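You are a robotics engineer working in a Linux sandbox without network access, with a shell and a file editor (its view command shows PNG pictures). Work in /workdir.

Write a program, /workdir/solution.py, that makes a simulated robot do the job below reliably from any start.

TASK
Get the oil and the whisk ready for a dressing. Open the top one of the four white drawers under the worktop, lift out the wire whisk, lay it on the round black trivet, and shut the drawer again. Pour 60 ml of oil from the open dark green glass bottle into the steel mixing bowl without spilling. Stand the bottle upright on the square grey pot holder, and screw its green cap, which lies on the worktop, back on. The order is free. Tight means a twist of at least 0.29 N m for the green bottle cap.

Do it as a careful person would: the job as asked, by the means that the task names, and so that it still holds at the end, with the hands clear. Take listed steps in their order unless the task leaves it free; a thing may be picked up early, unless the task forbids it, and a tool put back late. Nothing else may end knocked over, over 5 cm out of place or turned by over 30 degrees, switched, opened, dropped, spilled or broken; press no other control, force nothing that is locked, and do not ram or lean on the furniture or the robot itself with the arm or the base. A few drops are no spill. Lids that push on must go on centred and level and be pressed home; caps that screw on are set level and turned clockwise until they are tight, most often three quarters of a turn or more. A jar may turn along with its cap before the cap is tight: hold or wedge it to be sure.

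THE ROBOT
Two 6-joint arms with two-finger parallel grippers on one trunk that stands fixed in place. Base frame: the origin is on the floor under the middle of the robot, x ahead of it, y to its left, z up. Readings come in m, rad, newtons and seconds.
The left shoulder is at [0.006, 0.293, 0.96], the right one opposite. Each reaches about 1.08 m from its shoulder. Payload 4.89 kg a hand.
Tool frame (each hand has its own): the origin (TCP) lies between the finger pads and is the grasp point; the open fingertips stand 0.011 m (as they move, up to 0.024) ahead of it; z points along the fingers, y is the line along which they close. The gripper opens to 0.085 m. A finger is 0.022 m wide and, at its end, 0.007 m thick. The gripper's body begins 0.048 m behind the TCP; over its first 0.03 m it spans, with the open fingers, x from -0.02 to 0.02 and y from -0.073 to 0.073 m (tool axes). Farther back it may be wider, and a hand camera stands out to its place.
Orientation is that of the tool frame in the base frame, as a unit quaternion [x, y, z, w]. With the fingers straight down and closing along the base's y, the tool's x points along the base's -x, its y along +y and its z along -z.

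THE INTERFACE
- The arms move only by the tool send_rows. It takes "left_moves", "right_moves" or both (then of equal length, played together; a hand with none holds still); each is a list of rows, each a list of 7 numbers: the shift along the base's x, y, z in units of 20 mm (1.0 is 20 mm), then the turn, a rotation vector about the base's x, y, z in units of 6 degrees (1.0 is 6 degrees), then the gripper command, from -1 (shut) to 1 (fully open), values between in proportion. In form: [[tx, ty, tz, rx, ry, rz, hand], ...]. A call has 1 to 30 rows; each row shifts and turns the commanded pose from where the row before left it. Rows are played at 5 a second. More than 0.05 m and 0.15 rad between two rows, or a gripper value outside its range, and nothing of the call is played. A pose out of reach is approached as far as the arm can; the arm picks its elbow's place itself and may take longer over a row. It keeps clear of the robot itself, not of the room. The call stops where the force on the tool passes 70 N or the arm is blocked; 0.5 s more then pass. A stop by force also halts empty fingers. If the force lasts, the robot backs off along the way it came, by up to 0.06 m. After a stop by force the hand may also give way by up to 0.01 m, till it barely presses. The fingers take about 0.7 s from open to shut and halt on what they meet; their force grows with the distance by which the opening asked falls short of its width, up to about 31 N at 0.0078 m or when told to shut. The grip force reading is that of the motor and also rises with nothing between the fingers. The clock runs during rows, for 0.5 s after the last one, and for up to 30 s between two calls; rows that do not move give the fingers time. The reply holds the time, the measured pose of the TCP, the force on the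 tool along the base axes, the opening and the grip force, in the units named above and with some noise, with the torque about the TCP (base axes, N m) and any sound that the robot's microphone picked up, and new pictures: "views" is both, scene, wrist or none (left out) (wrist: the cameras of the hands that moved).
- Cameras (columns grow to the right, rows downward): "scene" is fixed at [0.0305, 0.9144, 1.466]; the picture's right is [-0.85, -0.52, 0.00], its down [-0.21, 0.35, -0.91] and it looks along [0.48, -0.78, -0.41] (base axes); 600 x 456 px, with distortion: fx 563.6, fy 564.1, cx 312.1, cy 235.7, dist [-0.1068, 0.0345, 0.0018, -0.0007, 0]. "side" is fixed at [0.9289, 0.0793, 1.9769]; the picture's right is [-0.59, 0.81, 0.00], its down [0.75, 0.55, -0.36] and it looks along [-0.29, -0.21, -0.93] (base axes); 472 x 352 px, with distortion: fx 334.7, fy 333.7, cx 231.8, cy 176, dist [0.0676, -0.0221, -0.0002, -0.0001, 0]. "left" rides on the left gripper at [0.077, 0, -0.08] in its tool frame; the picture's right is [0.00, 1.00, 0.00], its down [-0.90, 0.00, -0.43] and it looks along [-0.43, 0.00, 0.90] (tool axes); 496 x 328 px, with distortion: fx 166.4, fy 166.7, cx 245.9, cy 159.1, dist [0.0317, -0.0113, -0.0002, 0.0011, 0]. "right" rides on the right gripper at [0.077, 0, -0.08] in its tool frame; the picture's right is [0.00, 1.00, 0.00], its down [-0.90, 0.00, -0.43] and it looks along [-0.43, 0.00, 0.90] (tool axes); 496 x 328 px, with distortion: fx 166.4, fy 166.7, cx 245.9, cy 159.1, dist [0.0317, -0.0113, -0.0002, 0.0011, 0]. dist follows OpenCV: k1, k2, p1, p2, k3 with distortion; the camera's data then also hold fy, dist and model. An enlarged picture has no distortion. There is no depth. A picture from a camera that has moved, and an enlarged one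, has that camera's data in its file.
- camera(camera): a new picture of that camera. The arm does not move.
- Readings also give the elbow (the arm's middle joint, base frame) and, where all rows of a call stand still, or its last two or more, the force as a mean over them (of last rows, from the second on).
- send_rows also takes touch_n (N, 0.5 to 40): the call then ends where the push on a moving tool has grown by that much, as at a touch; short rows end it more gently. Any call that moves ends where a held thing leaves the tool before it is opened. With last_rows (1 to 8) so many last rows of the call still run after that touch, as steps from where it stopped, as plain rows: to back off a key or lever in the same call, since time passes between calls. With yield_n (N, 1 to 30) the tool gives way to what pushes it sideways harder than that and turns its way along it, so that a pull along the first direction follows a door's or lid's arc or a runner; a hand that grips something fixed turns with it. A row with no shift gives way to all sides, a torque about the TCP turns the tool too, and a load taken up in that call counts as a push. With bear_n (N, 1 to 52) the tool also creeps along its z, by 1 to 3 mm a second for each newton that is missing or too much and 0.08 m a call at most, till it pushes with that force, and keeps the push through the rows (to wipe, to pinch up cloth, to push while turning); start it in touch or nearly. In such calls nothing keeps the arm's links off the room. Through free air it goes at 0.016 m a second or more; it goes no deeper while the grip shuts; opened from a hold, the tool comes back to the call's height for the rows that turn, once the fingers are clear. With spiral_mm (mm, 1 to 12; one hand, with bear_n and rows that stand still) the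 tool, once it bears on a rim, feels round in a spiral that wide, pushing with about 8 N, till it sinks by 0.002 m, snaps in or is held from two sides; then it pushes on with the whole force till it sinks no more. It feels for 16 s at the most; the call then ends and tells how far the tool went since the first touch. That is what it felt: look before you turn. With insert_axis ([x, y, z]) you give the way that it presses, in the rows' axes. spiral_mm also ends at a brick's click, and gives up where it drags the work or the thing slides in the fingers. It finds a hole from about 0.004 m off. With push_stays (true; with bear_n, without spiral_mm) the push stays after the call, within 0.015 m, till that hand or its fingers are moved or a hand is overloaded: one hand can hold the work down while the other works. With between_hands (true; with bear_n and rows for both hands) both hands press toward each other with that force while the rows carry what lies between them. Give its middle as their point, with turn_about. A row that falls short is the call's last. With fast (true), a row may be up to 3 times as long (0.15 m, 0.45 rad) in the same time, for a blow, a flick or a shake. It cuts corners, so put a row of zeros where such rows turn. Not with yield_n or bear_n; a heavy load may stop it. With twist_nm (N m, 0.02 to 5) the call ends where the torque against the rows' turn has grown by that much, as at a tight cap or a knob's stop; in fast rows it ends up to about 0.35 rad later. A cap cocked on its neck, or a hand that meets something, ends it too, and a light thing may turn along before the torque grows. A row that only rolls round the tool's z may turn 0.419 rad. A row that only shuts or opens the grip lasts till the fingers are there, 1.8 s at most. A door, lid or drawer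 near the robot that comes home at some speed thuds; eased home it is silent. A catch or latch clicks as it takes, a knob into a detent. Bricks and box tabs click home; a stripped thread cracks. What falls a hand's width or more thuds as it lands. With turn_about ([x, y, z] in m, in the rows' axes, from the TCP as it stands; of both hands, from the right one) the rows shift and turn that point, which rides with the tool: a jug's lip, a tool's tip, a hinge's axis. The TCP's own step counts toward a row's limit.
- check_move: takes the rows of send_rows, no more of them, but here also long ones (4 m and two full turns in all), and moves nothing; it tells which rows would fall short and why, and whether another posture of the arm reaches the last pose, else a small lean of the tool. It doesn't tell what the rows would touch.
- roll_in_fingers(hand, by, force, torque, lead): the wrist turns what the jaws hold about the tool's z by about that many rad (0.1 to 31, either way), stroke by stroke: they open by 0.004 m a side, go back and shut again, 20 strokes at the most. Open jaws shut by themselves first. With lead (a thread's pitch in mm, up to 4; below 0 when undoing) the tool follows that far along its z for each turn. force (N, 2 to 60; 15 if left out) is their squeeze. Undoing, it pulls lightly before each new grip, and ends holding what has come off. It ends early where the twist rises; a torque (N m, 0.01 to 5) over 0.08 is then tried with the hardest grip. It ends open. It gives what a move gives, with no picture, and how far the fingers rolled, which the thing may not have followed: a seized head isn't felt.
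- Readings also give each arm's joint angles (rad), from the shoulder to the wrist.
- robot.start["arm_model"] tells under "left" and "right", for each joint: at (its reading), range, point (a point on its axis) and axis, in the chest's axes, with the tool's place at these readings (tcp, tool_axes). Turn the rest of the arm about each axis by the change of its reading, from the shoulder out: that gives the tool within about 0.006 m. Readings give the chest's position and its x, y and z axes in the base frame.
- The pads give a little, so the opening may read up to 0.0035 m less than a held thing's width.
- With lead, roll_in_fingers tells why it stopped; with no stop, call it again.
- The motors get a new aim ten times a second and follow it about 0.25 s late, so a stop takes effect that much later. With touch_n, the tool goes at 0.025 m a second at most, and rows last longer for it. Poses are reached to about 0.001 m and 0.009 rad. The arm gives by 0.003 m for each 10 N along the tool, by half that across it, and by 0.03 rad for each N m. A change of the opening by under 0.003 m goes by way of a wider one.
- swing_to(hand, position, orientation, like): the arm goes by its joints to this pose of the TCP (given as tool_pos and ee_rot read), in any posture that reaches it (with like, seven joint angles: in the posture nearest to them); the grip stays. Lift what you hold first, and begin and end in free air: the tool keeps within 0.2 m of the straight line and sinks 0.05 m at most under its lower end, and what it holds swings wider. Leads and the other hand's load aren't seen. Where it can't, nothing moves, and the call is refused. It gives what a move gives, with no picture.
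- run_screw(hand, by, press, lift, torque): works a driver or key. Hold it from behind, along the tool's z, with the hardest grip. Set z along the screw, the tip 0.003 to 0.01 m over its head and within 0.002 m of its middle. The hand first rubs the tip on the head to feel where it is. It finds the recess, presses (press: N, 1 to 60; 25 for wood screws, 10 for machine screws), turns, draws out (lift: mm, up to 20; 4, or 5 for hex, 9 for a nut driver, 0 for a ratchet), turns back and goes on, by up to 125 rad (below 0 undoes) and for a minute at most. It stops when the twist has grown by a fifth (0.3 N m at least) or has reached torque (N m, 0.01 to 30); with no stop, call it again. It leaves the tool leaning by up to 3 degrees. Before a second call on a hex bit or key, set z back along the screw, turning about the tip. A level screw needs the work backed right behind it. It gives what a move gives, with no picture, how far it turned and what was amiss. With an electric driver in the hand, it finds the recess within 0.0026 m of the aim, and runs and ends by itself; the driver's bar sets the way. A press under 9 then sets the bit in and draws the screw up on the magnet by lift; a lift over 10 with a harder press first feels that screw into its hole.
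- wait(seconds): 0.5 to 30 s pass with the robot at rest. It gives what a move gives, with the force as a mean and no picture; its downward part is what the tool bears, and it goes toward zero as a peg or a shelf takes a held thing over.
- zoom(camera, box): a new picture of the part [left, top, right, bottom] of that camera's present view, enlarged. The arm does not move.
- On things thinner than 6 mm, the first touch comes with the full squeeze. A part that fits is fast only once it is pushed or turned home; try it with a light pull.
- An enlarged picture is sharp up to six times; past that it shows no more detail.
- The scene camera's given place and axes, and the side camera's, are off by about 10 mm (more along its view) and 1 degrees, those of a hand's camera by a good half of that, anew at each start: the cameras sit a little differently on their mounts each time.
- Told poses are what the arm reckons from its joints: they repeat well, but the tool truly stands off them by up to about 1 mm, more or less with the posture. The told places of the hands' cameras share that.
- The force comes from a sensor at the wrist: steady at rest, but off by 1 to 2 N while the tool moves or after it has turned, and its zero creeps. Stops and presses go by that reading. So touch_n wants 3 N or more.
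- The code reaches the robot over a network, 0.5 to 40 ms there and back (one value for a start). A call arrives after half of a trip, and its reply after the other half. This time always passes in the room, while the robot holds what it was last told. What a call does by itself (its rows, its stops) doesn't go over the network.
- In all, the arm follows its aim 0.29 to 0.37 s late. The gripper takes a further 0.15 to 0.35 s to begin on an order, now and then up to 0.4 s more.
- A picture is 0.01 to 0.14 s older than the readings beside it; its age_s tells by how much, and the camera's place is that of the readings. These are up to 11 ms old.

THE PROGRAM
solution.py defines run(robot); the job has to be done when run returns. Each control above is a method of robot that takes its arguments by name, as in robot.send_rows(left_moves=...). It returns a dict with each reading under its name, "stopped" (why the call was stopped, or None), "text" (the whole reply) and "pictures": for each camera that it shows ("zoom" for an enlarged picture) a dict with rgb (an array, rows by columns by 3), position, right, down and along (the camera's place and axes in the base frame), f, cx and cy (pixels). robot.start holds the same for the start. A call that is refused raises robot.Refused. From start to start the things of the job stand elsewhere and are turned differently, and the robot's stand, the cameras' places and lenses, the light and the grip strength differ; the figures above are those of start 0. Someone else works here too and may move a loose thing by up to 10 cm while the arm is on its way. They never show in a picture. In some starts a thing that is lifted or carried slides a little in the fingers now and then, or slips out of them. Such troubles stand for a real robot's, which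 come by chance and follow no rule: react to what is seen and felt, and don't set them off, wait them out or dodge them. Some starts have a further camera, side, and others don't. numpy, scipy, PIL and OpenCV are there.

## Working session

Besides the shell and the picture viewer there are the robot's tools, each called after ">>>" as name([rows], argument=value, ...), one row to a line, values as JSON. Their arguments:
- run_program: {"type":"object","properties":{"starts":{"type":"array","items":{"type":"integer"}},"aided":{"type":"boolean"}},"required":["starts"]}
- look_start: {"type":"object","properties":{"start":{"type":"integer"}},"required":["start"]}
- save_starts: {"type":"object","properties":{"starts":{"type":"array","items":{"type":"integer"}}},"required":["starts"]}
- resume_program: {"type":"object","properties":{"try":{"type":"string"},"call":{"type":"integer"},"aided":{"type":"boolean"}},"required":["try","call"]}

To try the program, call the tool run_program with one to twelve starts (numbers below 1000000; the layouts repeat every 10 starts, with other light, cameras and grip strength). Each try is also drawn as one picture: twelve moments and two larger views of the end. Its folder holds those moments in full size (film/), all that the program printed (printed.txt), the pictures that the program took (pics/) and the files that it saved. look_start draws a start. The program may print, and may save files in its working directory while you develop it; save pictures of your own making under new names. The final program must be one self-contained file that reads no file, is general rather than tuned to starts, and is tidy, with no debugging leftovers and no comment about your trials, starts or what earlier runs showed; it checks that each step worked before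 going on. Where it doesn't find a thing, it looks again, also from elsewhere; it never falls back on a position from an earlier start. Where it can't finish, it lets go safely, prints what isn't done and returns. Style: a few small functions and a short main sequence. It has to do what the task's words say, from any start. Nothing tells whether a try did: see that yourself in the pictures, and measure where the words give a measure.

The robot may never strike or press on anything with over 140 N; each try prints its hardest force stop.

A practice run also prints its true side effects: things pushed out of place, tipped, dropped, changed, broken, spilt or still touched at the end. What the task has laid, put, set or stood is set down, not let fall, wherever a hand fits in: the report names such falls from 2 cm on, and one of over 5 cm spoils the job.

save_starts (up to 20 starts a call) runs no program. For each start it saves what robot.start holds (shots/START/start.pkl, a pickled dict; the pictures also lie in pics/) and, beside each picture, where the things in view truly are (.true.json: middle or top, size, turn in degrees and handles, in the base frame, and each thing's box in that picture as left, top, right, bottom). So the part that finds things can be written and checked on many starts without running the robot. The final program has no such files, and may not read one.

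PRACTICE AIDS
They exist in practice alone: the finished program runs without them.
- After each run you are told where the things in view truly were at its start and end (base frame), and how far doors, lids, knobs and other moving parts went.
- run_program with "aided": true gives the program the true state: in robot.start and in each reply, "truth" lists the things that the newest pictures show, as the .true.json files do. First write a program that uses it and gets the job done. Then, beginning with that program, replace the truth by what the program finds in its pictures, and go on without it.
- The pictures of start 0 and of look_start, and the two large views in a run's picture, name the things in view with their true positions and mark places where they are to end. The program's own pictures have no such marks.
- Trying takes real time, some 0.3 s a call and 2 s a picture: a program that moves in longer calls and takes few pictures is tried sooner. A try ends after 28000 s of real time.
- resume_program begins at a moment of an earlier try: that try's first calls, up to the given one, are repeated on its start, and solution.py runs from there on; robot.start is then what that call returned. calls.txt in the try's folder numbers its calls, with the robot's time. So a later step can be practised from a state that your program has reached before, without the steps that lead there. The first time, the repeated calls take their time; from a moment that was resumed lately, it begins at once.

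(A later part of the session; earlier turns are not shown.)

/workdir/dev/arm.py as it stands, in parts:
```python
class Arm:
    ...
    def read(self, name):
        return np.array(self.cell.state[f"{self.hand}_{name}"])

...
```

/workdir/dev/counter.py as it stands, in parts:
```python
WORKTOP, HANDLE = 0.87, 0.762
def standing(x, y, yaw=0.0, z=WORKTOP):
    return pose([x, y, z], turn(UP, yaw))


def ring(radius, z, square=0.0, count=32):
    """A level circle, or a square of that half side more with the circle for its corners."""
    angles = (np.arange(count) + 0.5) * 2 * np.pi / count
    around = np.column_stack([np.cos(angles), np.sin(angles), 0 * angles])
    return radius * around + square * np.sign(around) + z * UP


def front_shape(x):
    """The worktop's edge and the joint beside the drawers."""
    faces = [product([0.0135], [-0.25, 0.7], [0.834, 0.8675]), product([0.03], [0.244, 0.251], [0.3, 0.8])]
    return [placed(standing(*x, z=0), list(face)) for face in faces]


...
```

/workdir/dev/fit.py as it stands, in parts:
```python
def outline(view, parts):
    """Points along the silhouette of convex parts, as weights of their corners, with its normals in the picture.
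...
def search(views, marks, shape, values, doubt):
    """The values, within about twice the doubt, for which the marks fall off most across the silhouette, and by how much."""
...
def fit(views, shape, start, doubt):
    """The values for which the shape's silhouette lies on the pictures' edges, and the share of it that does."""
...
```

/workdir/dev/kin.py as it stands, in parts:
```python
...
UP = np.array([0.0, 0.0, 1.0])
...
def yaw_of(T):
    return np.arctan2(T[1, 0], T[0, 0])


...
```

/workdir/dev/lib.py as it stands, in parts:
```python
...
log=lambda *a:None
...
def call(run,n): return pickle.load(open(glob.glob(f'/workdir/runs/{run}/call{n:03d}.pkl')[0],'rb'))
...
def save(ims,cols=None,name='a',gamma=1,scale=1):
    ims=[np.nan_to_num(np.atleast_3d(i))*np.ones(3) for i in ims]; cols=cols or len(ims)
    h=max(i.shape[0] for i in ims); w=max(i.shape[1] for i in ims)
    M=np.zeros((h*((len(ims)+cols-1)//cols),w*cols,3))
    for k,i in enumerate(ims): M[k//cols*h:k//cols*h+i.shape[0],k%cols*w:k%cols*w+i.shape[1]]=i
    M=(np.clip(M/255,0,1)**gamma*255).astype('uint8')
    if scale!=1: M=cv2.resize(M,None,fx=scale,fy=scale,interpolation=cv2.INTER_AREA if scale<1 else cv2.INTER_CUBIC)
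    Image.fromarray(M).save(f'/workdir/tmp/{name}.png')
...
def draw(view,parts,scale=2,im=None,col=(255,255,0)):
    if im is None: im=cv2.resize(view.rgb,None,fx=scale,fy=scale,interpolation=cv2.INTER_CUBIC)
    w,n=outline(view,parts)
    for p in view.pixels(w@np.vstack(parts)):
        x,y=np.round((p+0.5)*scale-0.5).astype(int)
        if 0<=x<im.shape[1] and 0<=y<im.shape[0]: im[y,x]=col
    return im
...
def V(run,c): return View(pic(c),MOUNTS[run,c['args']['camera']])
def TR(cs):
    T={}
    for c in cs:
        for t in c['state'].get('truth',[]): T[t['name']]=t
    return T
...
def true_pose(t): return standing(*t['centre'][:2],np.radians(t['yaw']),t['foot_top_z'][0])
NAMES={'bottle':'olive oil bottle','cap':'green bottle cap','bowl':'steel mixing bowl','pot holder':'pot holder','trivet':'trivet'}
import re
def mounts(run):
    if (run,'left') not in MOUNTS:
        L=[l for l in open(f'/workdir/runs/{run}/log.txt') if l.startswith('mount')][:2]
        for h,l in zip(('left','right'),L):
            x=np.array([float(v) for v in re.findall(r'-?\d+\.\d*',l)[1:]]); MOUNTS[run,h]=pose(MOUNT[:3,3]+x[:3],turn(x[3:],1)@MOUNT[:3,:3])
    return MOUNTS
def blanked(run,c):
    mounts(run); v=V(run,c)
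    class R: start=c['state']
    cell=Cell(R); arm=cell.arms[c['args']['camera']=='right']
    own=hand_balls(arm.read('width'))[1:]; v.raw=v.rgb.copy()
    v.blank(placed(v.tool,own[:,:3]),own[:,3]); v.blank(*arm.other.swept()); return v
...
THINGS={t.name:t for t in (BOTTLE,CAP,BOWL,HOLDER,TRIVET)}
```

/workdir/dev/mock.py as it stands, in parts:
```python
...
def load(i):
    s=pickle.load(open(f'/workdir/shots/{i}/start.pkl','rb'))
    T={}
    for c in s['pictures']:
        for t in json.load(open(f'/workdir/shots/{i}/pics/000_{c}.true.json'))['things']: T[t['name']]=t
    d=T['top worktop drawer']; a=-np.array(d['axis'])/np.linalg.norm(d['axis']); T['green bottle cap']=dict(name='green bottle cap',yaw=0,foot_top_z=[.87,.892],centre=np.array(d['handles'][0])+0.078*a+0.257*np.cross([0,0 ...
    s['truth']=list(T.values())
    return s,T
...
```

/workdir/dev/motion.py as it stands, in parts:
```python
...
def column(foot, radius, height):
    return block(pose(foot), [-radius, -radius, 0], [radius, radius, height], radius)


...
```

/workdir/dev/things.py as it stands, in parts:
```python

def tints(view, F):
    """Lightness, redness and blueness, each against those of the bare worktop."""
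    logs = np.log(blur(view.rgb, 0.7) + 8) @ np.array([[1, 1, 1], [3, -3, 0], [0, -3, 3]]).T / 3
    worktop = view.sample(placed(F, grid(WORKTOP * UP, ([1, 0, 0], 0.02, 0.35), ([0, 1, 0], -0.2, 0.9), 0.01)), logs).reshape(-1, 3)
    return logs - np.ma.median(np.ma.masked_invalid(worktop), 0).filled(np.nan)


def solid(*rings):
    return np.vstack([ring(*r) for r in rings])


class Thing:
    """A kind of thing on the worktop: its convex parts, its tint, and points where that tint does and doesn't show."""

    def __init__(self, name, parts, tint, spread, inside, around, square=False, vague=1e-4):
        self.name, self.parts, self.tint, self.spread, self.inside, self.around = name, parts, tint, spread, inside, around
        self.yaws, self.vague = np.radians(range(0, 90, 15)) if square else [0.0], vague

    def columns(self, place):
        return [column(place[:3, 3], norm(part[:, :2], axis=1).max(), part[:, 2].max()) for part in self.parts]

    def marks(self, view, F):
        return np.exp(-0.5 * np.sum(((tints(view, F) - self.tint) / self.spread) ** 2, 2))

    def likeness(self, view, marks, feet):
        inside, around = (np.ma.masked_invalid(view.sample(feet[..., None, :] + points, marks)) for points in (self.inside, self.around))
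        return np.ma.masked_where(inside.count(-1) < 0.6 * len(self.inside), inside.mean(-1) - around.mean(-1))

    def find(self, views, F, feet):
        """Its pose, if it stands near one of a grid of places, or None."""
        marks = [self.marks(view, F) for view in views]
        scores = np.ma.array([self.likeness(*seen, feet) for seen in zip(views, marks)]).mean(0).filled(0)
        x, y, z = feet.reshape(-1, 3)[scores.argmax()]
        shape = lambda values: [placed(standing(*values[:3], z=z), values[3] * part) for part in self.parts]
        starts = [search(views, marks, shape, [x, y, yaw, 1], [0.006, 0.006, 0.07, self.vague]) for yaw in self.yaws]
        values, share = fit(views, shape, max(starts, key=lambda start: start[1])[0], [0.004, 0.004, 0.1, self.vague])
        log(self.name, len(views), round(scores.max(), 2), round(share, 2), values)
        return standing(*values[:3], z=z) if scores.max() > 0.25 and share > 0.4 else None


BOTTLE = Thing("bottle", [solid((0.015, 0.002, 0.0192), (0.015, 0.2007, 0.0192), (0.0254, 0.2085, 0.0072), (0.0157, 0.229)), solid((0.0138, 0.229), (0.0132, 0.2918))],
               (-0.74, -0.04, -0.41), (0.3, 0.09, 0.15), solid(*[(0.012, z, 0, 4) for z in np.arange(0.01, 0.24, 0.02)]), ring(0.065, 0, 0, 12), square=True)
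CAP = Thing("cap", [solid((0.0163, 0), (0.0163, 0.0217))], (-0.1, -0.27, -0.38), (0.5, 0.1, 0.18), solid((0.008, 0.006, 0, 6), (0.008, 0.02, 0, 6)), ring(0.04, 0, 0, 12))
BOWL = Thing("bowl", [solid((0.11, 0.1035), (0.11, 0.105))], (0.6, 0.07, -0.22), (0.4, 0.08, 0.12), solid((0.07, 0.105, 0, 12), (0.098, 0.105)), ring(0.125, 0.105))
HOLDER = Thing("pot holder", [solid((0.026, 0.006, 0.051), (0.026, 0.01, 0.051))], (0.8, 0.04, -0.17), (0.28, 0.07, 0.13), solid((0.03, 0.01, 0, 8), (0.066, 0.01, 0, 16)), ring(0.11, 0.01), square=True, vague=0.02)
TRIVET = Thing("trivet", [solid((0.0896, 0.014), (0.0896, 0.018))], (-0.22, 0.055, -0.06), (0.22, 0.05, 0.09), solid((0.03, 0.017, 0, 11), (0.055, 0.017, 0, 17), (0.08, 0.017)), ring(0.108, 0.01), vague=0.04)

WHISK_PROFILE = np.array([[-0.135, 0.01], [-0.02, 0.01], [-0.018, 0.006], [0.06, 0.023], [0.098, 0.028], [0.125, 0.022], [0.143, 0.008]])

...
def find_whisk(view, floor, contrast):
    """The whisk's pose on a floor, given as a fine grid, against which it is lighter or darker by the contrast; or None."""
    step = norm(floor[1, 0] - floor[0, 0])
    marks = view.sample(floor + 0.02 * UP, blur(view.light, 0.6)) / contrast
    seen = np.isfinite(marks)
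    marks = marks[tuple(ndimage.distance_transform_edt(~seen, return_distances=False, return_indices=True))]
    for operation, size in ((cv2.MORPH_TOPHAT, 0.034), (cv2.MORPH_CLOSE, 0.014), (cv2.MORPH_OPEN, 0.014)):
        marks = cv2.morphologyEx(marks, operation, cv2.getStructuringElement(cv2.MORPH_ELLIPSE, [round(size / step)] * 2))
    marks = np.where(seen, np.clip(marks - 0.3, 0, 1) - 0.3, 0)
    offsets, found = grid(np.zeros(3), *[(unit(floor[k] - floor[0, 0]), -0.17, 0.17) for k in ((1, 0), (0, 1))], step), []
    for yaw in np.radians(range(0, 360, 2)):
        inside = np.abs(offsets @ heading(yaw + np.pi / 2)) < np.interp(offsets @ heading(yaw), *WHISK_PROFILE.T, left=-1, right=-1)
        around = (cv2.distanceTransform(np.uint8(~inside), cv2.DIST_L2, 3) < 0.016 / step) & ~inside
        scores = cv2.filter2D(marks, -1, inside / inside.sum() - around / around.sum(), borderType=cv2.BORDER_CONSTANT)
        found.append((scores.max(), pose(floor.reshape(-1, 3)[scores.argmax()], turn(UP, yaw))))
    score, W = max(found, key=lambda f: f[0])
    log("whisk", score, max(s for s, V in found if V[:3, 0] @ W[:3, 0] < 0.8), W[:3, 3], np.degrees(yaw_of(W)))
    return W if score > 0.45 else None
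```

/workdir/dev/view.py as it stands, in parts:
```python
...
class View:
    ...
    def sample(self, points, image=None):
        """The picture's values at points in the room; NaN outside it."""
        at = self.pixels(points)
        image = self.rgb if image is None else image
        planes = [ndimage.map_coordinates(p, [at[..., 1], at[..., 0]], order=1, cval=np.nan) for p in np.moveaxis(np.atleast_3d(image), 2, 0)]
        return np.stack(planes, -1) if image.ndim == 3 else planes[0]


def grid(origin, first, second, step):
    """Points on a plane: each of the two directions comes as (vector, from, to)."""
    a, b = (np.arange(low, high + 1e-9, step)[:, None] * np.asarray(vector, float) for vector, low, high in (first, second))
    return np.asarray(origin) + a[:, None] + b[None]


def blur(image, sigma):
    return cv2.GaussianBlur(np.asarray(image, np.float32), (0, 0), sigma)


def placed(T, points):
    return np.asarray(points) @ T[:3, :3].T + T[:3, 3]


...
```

```bash
cd /workdir/dev; ./lg 010_start29 56 72 170 | grep -v "^triv"; python3 - <<'EOF'
from lib import *
for n in (60,65,67,70,75,78,80,83,88):
    try: c=call('010_start29',n)
    except: continue
    s=c['state']; print(n,s['time_s'],s['left_width'],s['left_finger_force'],TR([c]).get('whisk'))
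c=call('010_start25',[int(f[-7:-4]) for f in sorted(glob.glob('../runs/010_start25/call*.pkl')) if int(f[-7:-4])<50][-1]); print(c['state']['right_joint angles'],c['state']['left_joint angles'])
EOF
grep -A3 "^50\b\|^ *50 " ../runs/010_start25/calls.txt | cut -c1-300 | head -4; ./lg 010_start24 44 58 150; ./lg 010_start32 190 223 200
```

```text
#56 53.1 send r 12 [0.5214 -0.0027 1.1284] [-3.3 -0.7 -3.2] [0.39 -0.53 -0.3] 0.0851 
whisk 0.69717866 0.49951354 [0.54   0.1679 0.729 ] 154.0
whisk 0.70780253 0.47640774 [0.54   0.1679 0.729 ] 156.0
#59 57.4 send r 10 [0.4203 -0.3001 1.3595] [-3.6 0.6 -1.5] [0.28 -0.38 -0.57] 0.0851 
plan take the whisk 0.0164 [left np.float64(0.044)]
#60 62.3 send l 15 [0.5814 0.1497 0.8054] [0.0 0.5 0.4] [-0.09 0.0 -0.01] 0.0444 
whisk 0.52272165 0.4102379 [0.588  0.1508 0.729 ] 156.0
again (array([ 0.048  -0.0171  0.    ]) array([0. 0. 0.]))
#62 64.8 send l 5 [0.5808 0.1494 0.7547] [0.1 0.3 -0.5] [-0.07 0.02 -0.02] 0.0444 
#63 67.0 send l 1 [0.5809 0.1494 0.7548] [-0.1 0.2 -0.4] [-0.06 -0.03 -0.03] 0.02 
#64 70.6 send l 15 [0.5811 0.1502 0.9463] [0.1 0.4 -2.2] [-0.08 0.01 -0.04] 0.02 
#69 74.9 send r 14 [0.5872 0.1306 1.3446] [-3.8 -1.7 -3.5] [0.74 -0.61 -0.52] 0.0851 
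65 70.6 0.02 29.8 {'name': 'whisk', 'centre': [0.535, 0.169, 0.947], 'size': [0.289, 0.056, 0.053], 'yaw': 155.0, 'tilt': 1, 'foot_top_z': [0.919, 0.976], 'handles': [[0.609, 0.138, 0.934]]}
67 70.6 0.02 29.8 {'name': 'whisk', 'centre': [0.535, 0.169, 0.947], 'size': [0.289, 0.056, 0.053], 'yaw': 155.0, 'tilt': 1, 'foot_top_z': [0.919, 0.976], 'handles': [[0.609, 0.138, 0.934]]}
70 74.9 0.02 29.6 {'name': 'whisk', 'centre': [0.535, 0.17, 0.947], 'size': [0.289, 0.056, 0.053], 'yaw': 155.0, 'tilt': 1, 'foot_top_z': [0.919, 0.976], 'handles': [[0.609, 0.138, 0.934]]}
75 77.4 0.02 30.0 {'name': 'whisk', 'centre': [0.535, 0.169, 0.947], 'size': [0.289, 0.056, 0.053], 'yaw': 155.0, 'tilt': 1, 'foot_top_z': [0.919, 0.976], 'handles': [[0.609, 0.138, 0.934]]}
78 81.3 0.02 29.5 {'name': 'whisk', 'centre': [0.535, 0.169, 0.947], 'size': [0.289, 0.056, 0.053], 'yaw': 155.0, 'tilt': 1, 'foot_top_z': [0.919, 0.976], 'handles': [[0.608, 0.138, 0.934]]}
80 81.3 0.02 29.5 {'name': 'whisk', 'centre': [0.535, 0.169, 0.947], 'size': [0.289, 0.056, 0.053], 'yaw': 155.0, 'tilt': 1, 'foot_top_z': [0.919, 0.975], 'handles': [[0.609, 0.138, 0.934]]}
83 85.5 0.02 29.9 {'name': 'whisk', 'centre': [0.535, 0.17, 0.947], 'size': [0.289, 0.056, 0.053], 'yaw': 155.0, 'tilt': 1, 'foot_top_z': [0.919, 0.975], 'handles': [[0.609, 0.138, 0.934]]}
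88 88.0 0.02 29.7 {'name': 'whisk', 'centre': [0.535, 0.169, 0.947], 'size': [0.289, 0.056, 0.053], 'yaw': 155.0, 'tilt': 1, 'foot_top_z': [0.919, 0.975], 'handles': [[0.609, 0.138, 0.934]]}
[0.367, 0.325, 0.0, 1.114, 1.852, 1.127, -1.604] [0.073, -0.012, 0.0, 1.543, 2.107, 1.431, 0.611]
50 30.0 s send_rows
51 32.0 s send_rows
52 36.1 s send_rows
53 37.7 s send_rows
#47 25.1 send r 13 [0.6304 0.1243 1.2541] [-3.3 -1.6 -0.6] [0.17 -0.35 -0.21] 0.0851 
trivet 2 0.38 0.87 [ 0.8675  0.0788 -0.0953  0.936 ]
trivet 1 0.26 0.76 [0.8717 0.0783 0.0873 0.9812]
cap 2 0.88 0.91 [0.5923 0.3249 0.0078 0.9998]
cap 2 0.94 0.52 [ 0.5921  0.3253 -0.0649  1.0001]
===== open_drawer
plan move the drawer 0.0074 [left 0.036]
TROUBLE the left arm finds no clear way
#55 30.9 send l 7 [0.42 0.2998 1.3598] [-0.5 1.4 -0.2] [-0.14 -0.06 -0.06] 0.0365 
#56 34.1 send r 13 [0.4198 -0.2993 1.3603] [-0.8 0.5 0.1] [-0.14 -0.03 -0.1] 0.0851 
plan move the drawer 0.0062 [right 0.036]
#57 40.0 send r 24 [0.7204 0.0448 0.7779] [4.7 1.5 1.7] [-0.31 0.2 0.65] 0.0365 
#58 41.4 send r 4 [0.718 0.0818 0.7644] [4.5 1.3 2.1] [-0.35 0.19 0.63] 0.0365 
#191 259.4 send r 19 [0.7735 -0.1268 1.2252] [-1.6 0.7 3.4] [-0.28 -0.21 -0.03] 0.0333 
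[ 0.7748 -0.1213  1.162 ] {green bottle cap centre: [0.775 -0.121 1.208] yaw: 14.0 tilt: 0 foot_top_z: [1.197 1.22]} {olive oil bottle centre: [0.779 -0.135 1.026] yaw: 12.0 tilt: 1 foot_top_z: [0.879
#193 261.3 send r 6 [0.7775 -0.141 1.1952] [-1.9 1.8 3.6] [-0.3 -0.16 0.0] 0.0333 
#195 263.7 send r 17 [0.7772 -0.1407 1.1845] [-0.7 0.0 0.1] [-0.05 -0.05 -0.02] 0.0333 stopped in row 9 (right hand): the force on the tool changed by as much as was asked; the commanded pose now lies
{green bottle cap centre: [0.778 -0.135 1.168] yaw: 14.0 tilt: 1 foot_top_z: [1.157 1.179]} {olive oil bottle centre: [0.78 -0.136 1.027] yaw: 12.0 tilt: 1 foot_top_z: [0.88 1.173]}
#197 265.0 send r 3 [0.7765 -0.1405 1.1843] [-1.4 0.0 9.7] [0.07 0.33 0.02] 0.0333 
#198 270.7 send r 25 [0.7766 -0.1297 1.1834] [0.4 2.1 1.4] [-0.01 -0.25 -0.11] 0.0333 
#199 271.7 wait r 0 [0.7764 -0.13 1.1835] [0.1 1.3 1.3] [-0.09 -0.15 -0.13] 0.0333 
{green bottle cap centre: [0.781 -0.134 1.166] yaw: -105.0 tilt: 1 foot_top_z: [1.155 1.178]} {olive oil bottle centre: [0.783 -0.135 1.026] yaw: 7.0 tilt: 1 foot_top_z: [0.879 1.173]}
#201 272.9 send r 2 [0.7769 -0.1303 1.1834] [1.3 1.4 -8.4] [0.0 -0.33 -0.09] 0.0333 
#202 274.2 send r 1 [0.777 -0.1303 1.1847] [1.3 0.0 -6.4] [-0.19 -0.01 -0.15] 0.05 
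#203 278.1 send r 16 [0.7758 -0.1395 1.1847] [-0.3 0.5 -0.1] [-0.08 -0.04 -0.03] 0.05 
#204 279.6 send r 1 [0.7759 -0.1397 1.1849] [-0.3 0.2 0.6] [-0.1 -0.12 -0.08] 0.0333 
#205 280.9 send r 3 [0.7754 -0.1394 1.1848] [0.1 -0.3 9.7] [-0.04 0.17 -0.05] 0.0333 
#206 286.6 send r 25 [0.7768 -0.1287 1.1836] [1.2 1.1 1.0] [0.14 -0.19 -0.07] 0.0333 
#207 287.6 wait r 0 [0.7767 -0.1287 1.1836] [1.0 1.1 1.3] [0.12 -0.23 -0.07] 0.0333 
{green bottle cap centre: [0.782 -0.133 1.165] yaw: 134.0 tilt: 1 foot_top_z: [1.154 1.177]} {olive oil bottle centre: [0.782 -0.135 1.026] yaw: 2.0 tilt: 1 foot_top_z: [0.88 1.173]}
#209 289.7 send r 2 [0.7773 -0.1293 1.1841] [2.3 1.2 -6.4] [0.18 -0.2 -0.1] 0.0333 
#210 291.9 send r 1 [0.7772 -0.1294 1.1844] [2.7 -0.5 -6.3] [-0.12 0.18 -0.15] 0.05 
#211 295.8 send r 16 [0.7745 -0.1395 1.1845] [0.1 0.1 0.2] [-0.03 0.02 0.01] 0.05 
#212 298.0 send r 1 [0.7746 -0.1397 1.1847] [0.3 -1.5 0.5] [0.12 -0.11 -0.02] 0.0329 
#213 299.3 send r 3 [0.7745 -0.14 1.1845] [0.5 -0.7 9.0] [0.09 -0.03 0.01] 0.0329 
#214 305.0 send r 25 [0.7781 -0.127 1.1843] [2.4 0.3 1.4] [0.0 -0.29 0.05] 0.0329 
#215 306.0 wait r 0 [0.7781 -0.1274 1.1843] [2.5 0.9 1.7] [0.01 -0.33 -0.01] 0.0329 
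{green bottle cap centre: [0.783 -0.131 1.165] yaw: 14.0 tilt: 1 foot_top_z: [1.153 1.176]} {olive oil bottle centre: [0.785 -0.133 1.026] yaw: -98.0 tilt: 1 foot_top_z: [0.879 1.173]}
#217 307.1 send r 2 [0.7784 -0.1273 1.1845] [3.3 0.3 -6.4] [0.17 -0.4 -0.01] 0.0329 
#218 308.4 send r 1 [0.7776 -0.1283 1.1845] [2.5 -0.6 -5.8] [-0.07 0.18 -0.14] 0.0497 
#219 312.3 send r 16 [0.7739 -0.139 1.1852] [-0.1 0.2 -0.1] [-0.02 -0.02 -0.01] 0.0497 
#220 313.6 send r 1 [0.7742 -0.1394 1.1854] [1.1 -0.6 2.4] [0.06 0.0 0.02] 0.0333 
#221 315.1 send r 1 [0.773 -0.1391 1.1843] [0.1 -0.1 0.0] [0.02 0.02 0.0] 0.0553 
#222 316.4 send r 3 [0.7739 -0.1395 1.2194] [0.5 -0.8 -0.2] [0.12 0.04 0.03] 0.0553 
#223 319.4 send r 11 [0.4202 -0.2992 1.3596] [1.2 -0.5 -1.4] [0.15 0.05 0.09] 0.0553 
```

```bash
cd /workdir/dev; python3 - <<'EOF'
s=open('things.py').read()
a=s.index('def tints'); b=s.index('BOTTLE = ')
s=s[:a]+'''def tints(view, F):
    """Lightness, redness and blueness, each against those of the bare blue worktop."""
    logs = np.log(blur(view.rgb, 0.7) + 8) @ np.array([[1, 1, 1], [3, -3, 0], [0, -3, 3]]).T / 3
    worktop = np.ma.masked_invalid(view.sample(worktop_grid(F), logs).reshape(-1, 3))
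    bluer = (worktop[:, 2] >= np.ma.median(worktop[:, 2])).filled(False)
    return logs - np.median(worktop.data[bluer], 0) if bluer.any() else logs * np.nan


def solid(*rings):
    return np.vstack([ring(*r) for r in rings])


def disc(width):
    return cv2.getStructuringElement(cv2.MORPH_ELLIPSE, [int(width / 2) * 2 + 1] * 2)


class Thing:
    """A kind of thing on the worktop: its convex parts, its tint, and points where that tint does and doesn't show."""

    def __init__(self, name, parts, tint, spread, inside, around, square=False, vague=1e-4):
        self.name, self.parts, self.tint, self.spread, self.inside, self.around = name, parts, tint, spread, inside, around
        self.corners, self.yaws, self.vague = np.vstack(parts), np.radians(range(0, 90, 15)) if square else [0.0], vague

    def columns(self, place):
        return [column(place[:3, 3], norm(part[:, :2], axis=1).max(), part[:, 2].max()) for part in self.parts]

    def marks(self, view, F, feet):
        """How much each pixel has the thing's tint, with gaps a finger wide filled in."""
        marks = np.exp(-0.5 * np.sum(((tints(view, F) - self.tint) / self.spread) ** 2, 2))
        return cv2.morphologyEx(np.nan_to_num(marks), cv2.MORPH_CLOSE, disc(0.018 * view.focal[0] / norm(feet.mean((0, 1)) - view.eye))) + 0 * marks

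    def likeness(self, views, marks, feet):
        """For a grid of places, how much it looks as if the thing stood there."""
        scores = []
        for view, mark in zip(views, marks):
            inside, around = (np.ma.masked_invalid(view.sample(feet[..., None, :] + points, mark)) for points in (self.inside, self.around))
            scores.append(np.ma.masked_where(inside.count(-1) < 0.4 * len(self.inside), inside.mean(-1) - around.mean(-1)))
        return np.ma.array(scores).mean(0).filled(0)

    def find(self, views, F, feet):
        """Its pose, if it stands near one of a grid of places, or None."""
        marks = [self.marks(view, F, feet) for view in views]
        scores = self.likeness(views, marks, feet)
        x, y, z = feet.reshape(-1, 3)[scores.argmax()]
        shape = lambda values: [placed(standing(*values[:3], z=z), values[3] * part) for part in self.parts]
        starts = [search(views, marks, shape, [x, y, yaw, 1], [0.01, 0.01, 0.07, self.vague]) for yaw in self.yaws]
        values, share = fit(views, shape, max(starts, key=lambda start: start[1])[0], [0.004, 0.004, 0.1, self.vague])
        log(self.name, len(views), round(scores.max(), 2), round(share, 2), values, round(max(s[1] for s in starts), 2))
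        return standing(*values[:3], z=z) if scores.max() > 0.25 and share > 0.3 else None


'''+s[b:]
s=s.replace("(-0.22, 0.055, -0.06), (0.22, 0.05, 0.09)","(-0.08, 0.065, -0.2), (0.3, 0.05, 0.09)").replace("(0.8, 0.04, -0.17)","(0.8, 0.05, -0.23)").replace("(0.6, 0.07, -0.22)","(0.6, 0.07, -0.25)").replace("(-0.1, -0.27, -0.38)","(0, -0.25, -0.42)").replace("(-0.74, -0.04, -0.41)","(-0.78, -0.04, -0.44)")
s=s.replace("cv2.getStructuringElement(cv2.MORPH_ELLIPSE, [round(size / step)] * 2)","disc(size / step)")
open('things.py','w').write(s)
s=open('counter.py').read()
s=s.replace('''def front_shape''','''def worktop_grid(F):
    return placed(F, grid(WORKTOP * UP, ([1, 0, 0], 0.02, 0.7), ([0, 1, 0], -0.25, 1.0), 0.01))


def front_shape''')
open('counter.py','w').write(s)
EOF
cat > t.py <<'EOF'
from lib import *
import lib,time
from collections import defaultdict
data=pickle.load(open('../tmp/data10.pkl','rb')); rng=np.random.default_rng(0); St=defaultdict(list); L=[]
lib.log=lambda *a:L.append(a)
for r,n,name,P,F in data:
    if name not in sys.argv[1:]: continue
    c=call(r,n); v=blanked(r,c); th=THINGS[name]
    feet=grid(P[:3,3]+np.r_[rng.uniform(-.03,.03,2),0],(F[:3,0],-.11,.11),(F[:3,1],-.11,.11),.005)
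    t=time.time(); th.find([v],F,feet); _,_,sc,sh,val,ss=L[-1]
    e=norm(val[:2]-P[:2,3])*1000; ye=abs((np.degrees(val[2]-yaw_of(P))+45)%90-45)
    St[name,'box' in c['args']].append([sc,ss,sh,e,ye,val[3],time.time()-t])
    if e>{'pot holder':18}.get(name,8) and 'box' in c['args']: print(r,n,name,sc,ss,sh,round(e),round(norm(v.eye-P[:3,3]),2))
for k,a in sorted(St.items()): print(k,len(a)); print(np.percentile(a,[0,10,50,90,100],0).round(2).T.tolist())
EOF
export OMP_NUM_THREADS=1; python3 t.py bottle cap bowl > ../tmp/o1 & python3 t.py trivet "pot holder"; wait; cat ../tmp/o1
```

```text
010_start20 33 trivet 0.1 0.14 0.43 134 0.69
010_start20 81 trivet 0.15 0.21 0.48 162 0.95
010_start20 86 trivet 0.18 0.13 0.33 151 0.69
010_start21 26 pot holder 0.71 0.41 0.69 20 0.71
010_start21 29 pot holder 0.94 0.72 0.94 21 0.56
010_start21 31 pot holder 0.83 0.45 0.72 20 0.56
010_start21 36 pot holder 0.68 0.39 0.54 19 0.68
010_start21 41 pot holder 0.94 0.5 0.71 21 0.45
010_start32 25 pot holder 0.95 0.71 0.83 18 0.72
010_start32 26 pot holder 0.98 0.45 0.68 22 0.85
010_start32 27 pot holder 0.98 0.41 0.53 20 0.72
010_start32 28 trivet 0.38 0.54 0.94 8 0.98
010_start23 26 pot holder 0.77 0.42 0.7 18 0.69
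010_start23 29 trivet 0.31 0.27 0.48 158 0.83
010_start23 40 trivet 0.73 0.52 0.75 8 0.92
010_start24 27 pot holder 0.97 0.48 0.47 21 0.89
010_start25 27 pot holder 0.95 0.45 0.65 19 0.8
010_start25 28 trivet 0.23 0.18 0.47 66 0.85
010_start25 73 pot holder 0.95 0.45 0.64 19 0.8
010_start25 126 pot holder 0.82 0.41 0.65 19 0.68
010_start26 72 pot holder 0.78 0.37 0.67 20 0.75
010_start27 34 trivet 0.39 0.32 0.32 142 0.88
010_start27 39 trivet 0.64 0.43 0.67 8 0.88
010_start28 54 trivet 0.48 0.43 0.79 18 0.59
010_start29 29 trivet 0.43 0.27 0.47 138 0.87
('pot holder', False) 1
[[0.95, 0.95, 0.95, 0.95, 0.95], [0.64, 0.64, 0.64, 0.64, 0.64], [0.76, 0.76, 0.76, 0.76, 0.76], [16.87, 16.87, 16.87, 16.87, 16.87], [0.54, 0.54, 0.54, 0.54, 0.54], [0.99, 0.99, 0.99, 0.99, 0.99], [0.11, 0.11, 0.11, 0.11, 0.11]]
('pot holder', True) 56
[[0.57, 0.77, 0.9, 0.97, 0.98], [0.33, 0.38, 0.5, 0.78, 0.83], [0.43, 0.52, 0.67, 0.84, 0.94], [2.44, 8.97, 14.78, 19.9, 22.3], [0.0, 0.02, 0.23, 1.3, 5.36], [0.93, 0.94, 0.98, 1.02, 1.03], [0.08, 0.09, 0.21, 0.26, 0.28]]
('trivet', False) 19
[[0.11, 0.2, 0.27, 0.46, 0.65], [0.14, 0.15, 0.33, 0.57, 0.7], [0.16, 0.3, 0.81, 0.9, 0.92], [2.17, 2.64, 5.34, 125.37, 139.15], [0.59, 13.6, 38.31, 42.87, 44.32], [0.84, 0.86, 0.94, 0.95, 1.0], [0.04, 0.04, 0.04, 0.05, 0.05]]
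('trivet', True) 98
[[0.08, 0.27, 0.66, 0.82, 0.91], [0.13, 0.29, 0.52, 0.66, 0.75], [0.32, 0.65, 0.8, 0.92, 0.95], [0.14, 1.12, 2.76, 8.15, 161.66], [0.97, 10.08, 37.67, 44.23, 44.97], [0.86, 0.93, 0.98, 1.0, 1.11], [0.04, 0.04, 0.09, 0.1, 0.12]]
010_start20 16 bottle 0.6 0.26 0.41 64 0.83
010_start20 18 bottle 0.73 0.24 0.29 88 0.83
010_start20 19 bottle 0.74 0.26 0.38 75 0.87
010_start20 75 bottle 0.71 0.26 0.33 73 0.83
010_start20 153 bottle 0.72 0.23 0.36 83 0.83
010_start21 17 bottle 0.61 0.3 0.57 63 1.01
010_start21 19 bottle 0.62 0.26 0.45 75 1.01
010_start21 142 bottle 0.63 0.26 0.46 76 1.01
010_start32 115 bottle 0.5 0.32 0.5 88 0.23
010_start32 120 bowl 0.26 0.19 0.49 17 0.42
010_start32 124 bowl 0.04 0.03 0.31 15 0.31
010_start32 168 bottle 0.6 0.4 0.51 28 0.7
010_start23 19 bottle 0.73 0.27 0.45 84 0.89
010_start23 118 bottle 0.53 0.32 0.49 80 0.22
010_start23 133 bottle 0.52 0.33 0.51 84 0.22
010_start24 17 bottle 0.63 0.33 0.55 86 1.08
010_start24 19 bottle 0.64 0.25 0.47 86 1.08
010_start24 126 bottle 0.58 0.38 0.56 55 0.71
010_start24 142 bottle 0.58 0.38 0.25 58 0.71
010_start25 16 bottle 0.47 0.19 0.49 85 0.55
010_start25 17 bottle 0.59 0.33 0.61 49 0.92
010_start25 18 bottle 0.48 0.27 0.41 20 0.55
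010_start25 19 bottle 0.64 0.27 0.37 107 0.92
010_start25 112 bottle 0.48 0.22 0.29 84 0.55
010_start26 16 bottle 0.55 0.22 0.5 24 0.58
010_start26 17 bottle 0.59 0.34 0.62 72 0.95
010_start26 18 bottle 0.58 0.2 0.4 25 0.58
010_start26 19 bottle 0.67 0.29 0.47 60 0.95
010_start27 17 bottle 0.73 0.3 0.64 69 0.99
010_start27 19 bottle 0.78 0.3 0.39 74 0.99
010_start27 139 bottle 0.56 0.16 0.1 28 0.52
010_start28 16 bottle 0.64 0.29 0.46 64 0.86
010_start28 17 bottle 0.64 0.33 0.64 74 0.91
010_start28 18 bottle 0.72 0.27 0.35 78 0.86
010_start29 17 bottle 0.73 0.41 0.7 67 1.19
010_start29 18 bottle 0.62 0.35 0.44 40 0.72
010_start29 19 bottle 0.72 0.3 0.61 68 1.2
010_start29 101 bottle 0.7 0.26 0.57 20 0.84
('bottle', False) 5
[[0.43, 0.45, 0.54, 0.78, 0.82], [0.24, 0.25, 0.41, 0.56, 0.56], [0.4, 0.56, 0.83, 0.87, 0.88], [2.38, 2.44, 2.85, 30.5, 42.96], [1.12, 1.75, 4.23, 28.98, 44.52], [1.0, 1.0, 1.0, 1.0, 1.0], [0.1, 0.1, 0.11, 0.11, 0.11]]
('bottle', True) 61
[[0.47, 0.5, 0.64, 0.73, 0.78], [0.16, 0.22, 0.3, 0.5, 0.64], [0.1, 0.36, 0.57, 0.92, 1.0], [0.55, 1.31, 28.24, 84.02, 106.5], [0.0, 0.35, 8.27, 33.91, 44.39], [1.0, 1.0, 1.0, 1.0, 1.0], [0.1, 0.11, 0.21, 0.25, 0.36]]
('bowl', False) 1
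[[0.7, 0.7, 0.7, 0.7, 0.7], [0.78, 0.78, 0.78, 0.78, 0.78], [1.0, 1.0, 1.0, 1.0, 1.0], [4.7, 4.7, 4.7, 4.7, 4.7], [41.7, 41.7, 41.7, 41.7, 41.7], [1.0, 1.0, 1.0, 1.0, 1.0], [0.04, 0.04, 0.04, 0.04, 0.04]]
('bowl', True) 50
[[0.04, 0.55, 0.67, 0.73, 0.84], [0.03, 0.58, 0.71, 0.78, 0.86], [0.31, 0.82, 0.99, 1.0, 1.0], [0.23, 0.78, 2.33, 6.31, 17.07], [0.46, 6.37, 33.96, 41.9, 44.53], [1.0, 1.0, 1.0, 1.0, 1.0], [0.03, 0.04, 0.07, 0.09, 0.1]]
('cap', False) 3
[[0.96, 0.96, 0.97, 0.97, 0.97], [0.82, 0.82, 0.83, 0.83, 0.83], [0.85, 0.86, 0.9, 0.92, 0.93], [0.28, 0.45, 1.14, 2.08, 2.31], [37.57, 37.74, 38.39, 41.97, 42.86], [1.0, 1.0, 1.0, 1.0, 1.0], [0.03, 0.03, 0.03, 0.03, 0.03]]
('cap', True) 23
[[0.08, 0.56, 0.95, 0.99, 0.99], [0.13, 0.41, 0.64, 0.72, 0.76], [0.57, 0.75, 0.92, 0.97, 0.99], [0.26, 0.48, 1.4, 3.11, 3.54], [0.43, 5.42, 41.78, 44.33, 44.64], [1.0, 1.0, 1.0, 1.0, 1.0], [0.03, 0.03, 0.07, 0.18, 0.26]]
```

```bash
cd /workdir/dev; python3 - <<'EOF'
s=open('things.py').read()
a=s.index('    def likeness'); b=s.index('    def find(')
s=s[:a]+'''    def likeness(self, views, marks, feet):
        """For a grid of places, by how much the marks would fall off across its silhouette."""
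        falls = []
        for view, mark in zip(views, marks):
            weights, normals = outline(view, [feet.mean((0, 1)) + part for part in self.parts])
            some = np.linspace(0, len(weights) - 1, 60).astype(int)
            edge, out = feet[..., None, :] + weights[some] @ self.corners, self.margin * normals[some] @ view.frame[:3, :2].T
            falls.append(view.sample(edge - out, mark) - view.sample(edge + out, mark))
        falls = np.concatenate(falls, 2)
        return np.nansum(falls, 2) / np.maximum(np.isfinite(falls).sum(2), 0.7 * falls.shape[2])

'''+s[b:]
s=s.replace('''its tint, and points where that tint does and doesn't show."""''','''its tint, and how far off its edge that tint is sure."""''')
s=s.replace("spread, inside, around, square","spread, margin, square").replace("self.inside, self.around = name, parts, tint, spread, inside, around","self.margin = name, parts, tint, spread, margin")
a=s.index('BOTTLE = '); b=s.index('WHISK_PROFILE')
s=s[:a]+'''BODY = solid((0.015, 0.002, 0.0192), (0.015, 0.2007, 0.0192), (0.0254, 0.2085, 0.0072), (0.0157, 0.229))
BOTTLE = Thing("bottle", [BODY, solid((0.0138, 0.229), (0.0135, 0.2918))], (-0.75, -0.04, -0.44), (0.35, 0.1, 0.17), 0.009, square=True)
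CAP = Thing("cap", [solid((0.0163, 0), (0.0163, 0.0217))], (0, -0.22, -0.4), (0.5, 0.12, 0.18), 0.007)
BOWL = Thing("bowl", [solid((0.11, 0.1035), (0.11, 0.105))], (0.6, 0.07, -0.25), (0.4, 0.08, 0.12), 0.01)
HOLDER = Thing("pot holder", [solid((0.026, 0.006, 0.051), (0.026, 0.01, 0.051))], (0.8, 0.05, -0.23), (0.28, 0.07, 0.13), 0.015, square=True, vague=0.02)
TRIVET = Thing("trivet", [solid((0.0896, 0.012), (0.0896, 0.018))], (-0.08, 0.065, -0.2), (0.3, 0.05, 0.09), 0.01, vague=0.01)

'''+s[b:]
open('things.py','w').write(s)
EOF
sed -i "s/^for k,a in sorted.*/for k,a in sorted(St.items()): print(k,len(a),np.percentile(a,[0,10,50,90,100],0).round(2).T.tolist()[:5])/; s/'pot holder':18/'pot holder':24/" t.py
export OMP_NUM_THREADS=1; python3 t.py bottle cap bowl > ../tmp/o1 & python3 t.py trivet "pot holder"; wait; cat ../tmp/o1
cat > t2.py <<'EOF'
from lib import *
data=pickle.load(open('../tmp/data10.pkl','rb')); ims=[]
for a in sys.argv[1:]:
    r,n,name,P,F=[d for d in data if d[0][-2:]+':'+str(d[1])==a][0]; th=THINGS[name]
    v=blanked(r,call(r,n)); ims+=[draw(v,[placed(P,p) for p in th.parts],1)[::-1,::-1],255*th.marks(v,F,P[None,None,:3,3])[::-1,::-1]]
save(ims,4,scale=.6,gamma=.8)
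EOF
python3 t2.py 20:33 23:29 27:34 21:29 20:18 23:118
```

```text
010_start20 28 trivet 0.16 0.21 0.26 159 0.95
010_start20 81 trivet 0.25 0.22 0.37 163 0.95
010_start20 86 trivet 0.13 0.12 0.27 141 0.69
010_start23 40 trivet 0.55 0.51 0.68 11 0.92
010_start25 29 trivet 0.41 0.36 0.55 145 0.82
010_start25 75 trivet 0.41 0.37 0.48 147 0.82
010_start27 34 trivet 0.36 0.3 0.26 135 0.88
010_start27 39 trivet 0.67 0.38 0.61 10 0.88
010_start27 43 trivet 0.74 0.56 0.64 9 0.86
010_start28 54 trivet 0.46 0.44 0.82 17 0.59
('pot holder', False) 1 [[0.59, 0.59, 0.59, 0.59, 0.59], [0.65, 0.65, 0.65, 0.65, 0.65], [0.87, 0.87, 0.87, 0.87, 0.87], [20.31, 20.31, 20.31, 20.31, 20.31], [0.81, 0.81, 0.81, 0.81, 0.81]]
('pot holder', True) 56 [[0.47, 0.54, 0.68, 0.89, 0.98], [0.32, 0.38, 0.5, 0.78, 0.83], [0.39, 0.55, 0.68, 0.84, 0.98], [2.35, 9.65, 14.53, 19.75, 22.29], [0.01, 0.03, 0.24, 1.2, 5.25]]
('trivet', False) 19 [[0.16, 0.2, 0.36, 0.52, 0.69], [0.12, 0.25, 0.43, 0.57, 0.7], [0.44, 0.63, 0.83, 0.91, 0.96], [0.62, 1.63, 3.92, 20.0, 172.83], [1.45, 15.58, 39.32, 42.83, 44.75]]
('trivet', True) 98 [[0.1, 0.33, 0.67, 0.82, 0.88], [0.12, 0.34, 0.5, 0.62, 0.74], [0.26, 0.59, 0.69, 0.91, 0.95], [0.3, 0.89, 3.17, 8.03, 163.37], [0.09, 12.06, 38.23, 43.47, 44.9]]
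010_start20 18 bottle 0.66 0.48 0.73 26 0.83
010_start20 75 bottle 0.67 0.49 0.75 35 0.83
010_start20 153 bottle 0.67 0.52 0.78 38 0.83
010_start32 120 bowl 0.28 0.15 0.37 194 0.42
010_start25 18 bottle 0.59 0.31 0.39 18 0.55
010_start25 112 bottle 0.58 0.31 0.45 19 0.55
010_start29 18 bottle 0.68 0.38 0.52 29 0.72
('bottle', False) 5 [[0.4, 0.45, 0.53, 0.6, 0.62], [0.32, 0.36, 0.49, 0.6, 0.61], [0.62, 0.62, 0.79, 0.9, 0.91], [1.31, 1.53, 2.02, 7.96, 10.52], [3.81, 4.99, 9.04, 16.34, 19.42]]
('bottle', True) 61 [[0.39, 0.49, 0.66, 0.79, 0.91], [0.26, 0.28, 0.47, 0.6, 0.71], [0.39, 0.7, 0.83, 0.97, 1.0], [0.51, 0.97, 2.25, 7.61, 37.71], [0.01, 0.22, 2.18, 10.64, 22.55]]
('bowl', False) 1 [[0.75, 0.75, 0.75, 0.75, 0.75], [0.78, 0.78, 0.78, 0.78, 0.78], [1.0, 1.0, 1.0, 1.0, 1.0], [4.65, 4.65, 4.65, 4.65, 4.65], [40.4, 40.4, 40.4, 40.4, 40.4]]
('bowl', True) 50 [[0.03, 0.58, 0.69, 0.77, 0.86], [0.04, 0.58, 0.71, 0.78, 0.86], [0.37, 0.82, 0.98, 1.0, 1.0], [0.3, 0.76, 2.33, 5.75, 193.77], [0.43, 7.84, 35.17, 42.72, 44.73]]
('cap', False) 3 [[0.89, 0.89, 0.89, 0.91, 0.91], [0.81, 0.81, 0.82, 0.84, 0.85], [0.87, 0.87, 0.88, 0.92, 0.93], [0.28, 0.45, 1.15, 2.08, 2.31], [42.76, 43.01, 44.0, 44.77, 44.96]]
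('cap', True) 23 [[0.18, 0.62, 0.83, 0.94, 0.95], [0.2, 0.48, 0.64, 0.72, 0.77], [0.57, 0.76, 0.92, 0.98, 0.99], [0.35, 0.48, 1.41, 3.11, 3.58], [3.22, 4.79, 41.26, 43.71, 44.39]]
```

View /workdir/tmp/a.png

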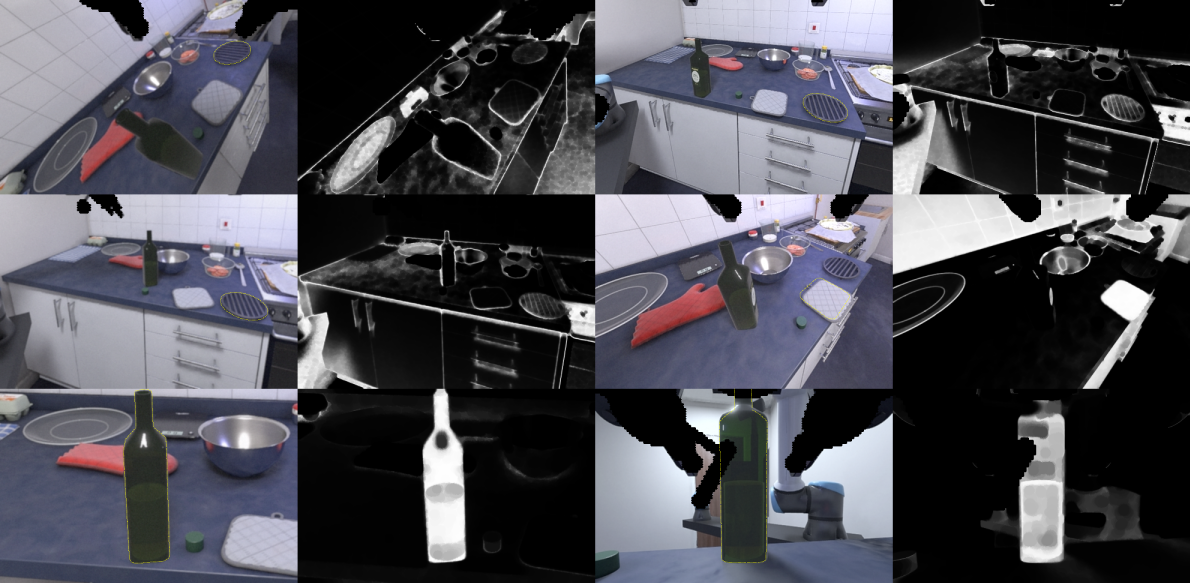

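```bash
cd /workdir/dev; ./lg 010_start32 117 160 120 | grep -v "^b" | awk '{print $1,$2,$4,$5,$9,$10,$11,$12,$13,$14}' | tr '\n' '|'; grep -n "zoom" ../runs/010_start32/log.txt | tail -9 | cut -d' ' -f1,3 | tr '\n' ' '; grep -n "zoom" ../runs/010_start23/log.txt | tail -9 | cut -d' ' -f1,3| tr '\n' ' '; cat > t2.py <<'EOF'
from lib import *
r='010_start32'; mounts(r); ns=[int(f[-7:-4]) for f in sorted(glob.glob(f'../runs/{r}/call*.pkl'))]
p=[n for n in ns if 126<=n<=158]; print(p)
ims=[V(r,call(r,n)).rgb[::-1,::-1] for n in [p[0],p[5],p[6],p[7],p[8],p[9],p[12],p[13]]+ns[-7:-3]]
save(ims,4,scale=.65,gamma=.9)
EOF
python3 t2.py
```

```text
#117 166.4 l 8 [-0.5 3.9 4.2] [-0.1 0.6 -0.44]|#118 168.6 l 1 [-0.1 6.4 3.7] [-0.07 0.54 -0.43]|#119 170.4 l 6 [0.1 3.9 -4.3] [-0.08 0.67 -0.47]|#122 176.3 l 16 [0.4 4.8 -3.7] [-0.05 0.73 -0.56]|#123 180.9 r 15 [-0.6 2.1 5.7] [-0.65 0.18 -0.03]|#126 186.8 l 25 [-0.4 6.8 -5.1] [-0.02 -0.07 0.01]|#127 188.6 l 1 [0.7 6.6 -5.7] [-0.06 0.0 -0.09]|#129 189.6 l 1 [-0.5 6.5 -4.6] [0.1 -0.07 0.05]|#131 190.5 l 1 [0.4 6.2 -5.8] [-0.02 -0.02 -0.07]|#133 191.4 l 1 [0.5 5.8 -4.8] [0.13 0.0 -0.07]|#135 192.3 l 1 [0.2 6.6 -4.6] [0.11 -0.01 -0.02]|#137 193.3 l 1 [0.1 6.1 -4.9] [0.08 -0.02 0.0]|#139 194.2 l 1 [0.3 5.9 -5.1] [0.09 0.0 -0.02]|#141 195.1 l 1 [0.3 6.2 -5.3] [0.01 0.01 -0.03]|#143 196.1 l 1 [0.1 6.6 -4.7] [0.06 -0.01 0.01]|#145 197.0 l 1 [-0.3 7.2 -4.7] [0.01 -0.04 0.08]|#147 197.9 l 1 [-0.7 7.1 -5.0] [-0.03 -0.06 0.13]|#149 198.9 l 1 [-0.1 7.1 -4.8] [-0.03 -0.03 0.04]|#151 199.8 l 1 [-0.2 7.2 -4.8] [-0.04 -0.03 0.05]|#153 206.1 l 28 [-0.8 3.8 -3.1] [-0.02 0.59 -0.37]|#155 210.8 r 15 [-1.0 0.7 2.1] [-0.17 0.07 -0.06]|===== stand_bottle        |pot holder 0.98 0.71 0.0023 0.9704]    |plan stand bottle on 0.037 []    |#157 215.3 l 14 [0.2 7.2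 -0.6] [0.3 0.35 -0.19]|pot holder 0.84 0.54 0.0032 1.0113]    |#160 217.3 l 5 [0.6 7.7 -0.8] [0.26 0.36 -0.24]|249:#186 left 250:#187 right 254:#190 right 256:#192 right 259:#194 right 261:#196 right 266:#200 right 275:#208 right 284:#216 right 226:#155 left 227:#156 right 230:#158 left 232:#160 left 235:#162 left 237:#164 left 242:#168 left 251:#176 left 260:#184 left [128, 130, 132, 134, 136, 138, 140, 142, 144, 146, 148, 150, 152, 154, 156, 158]
```

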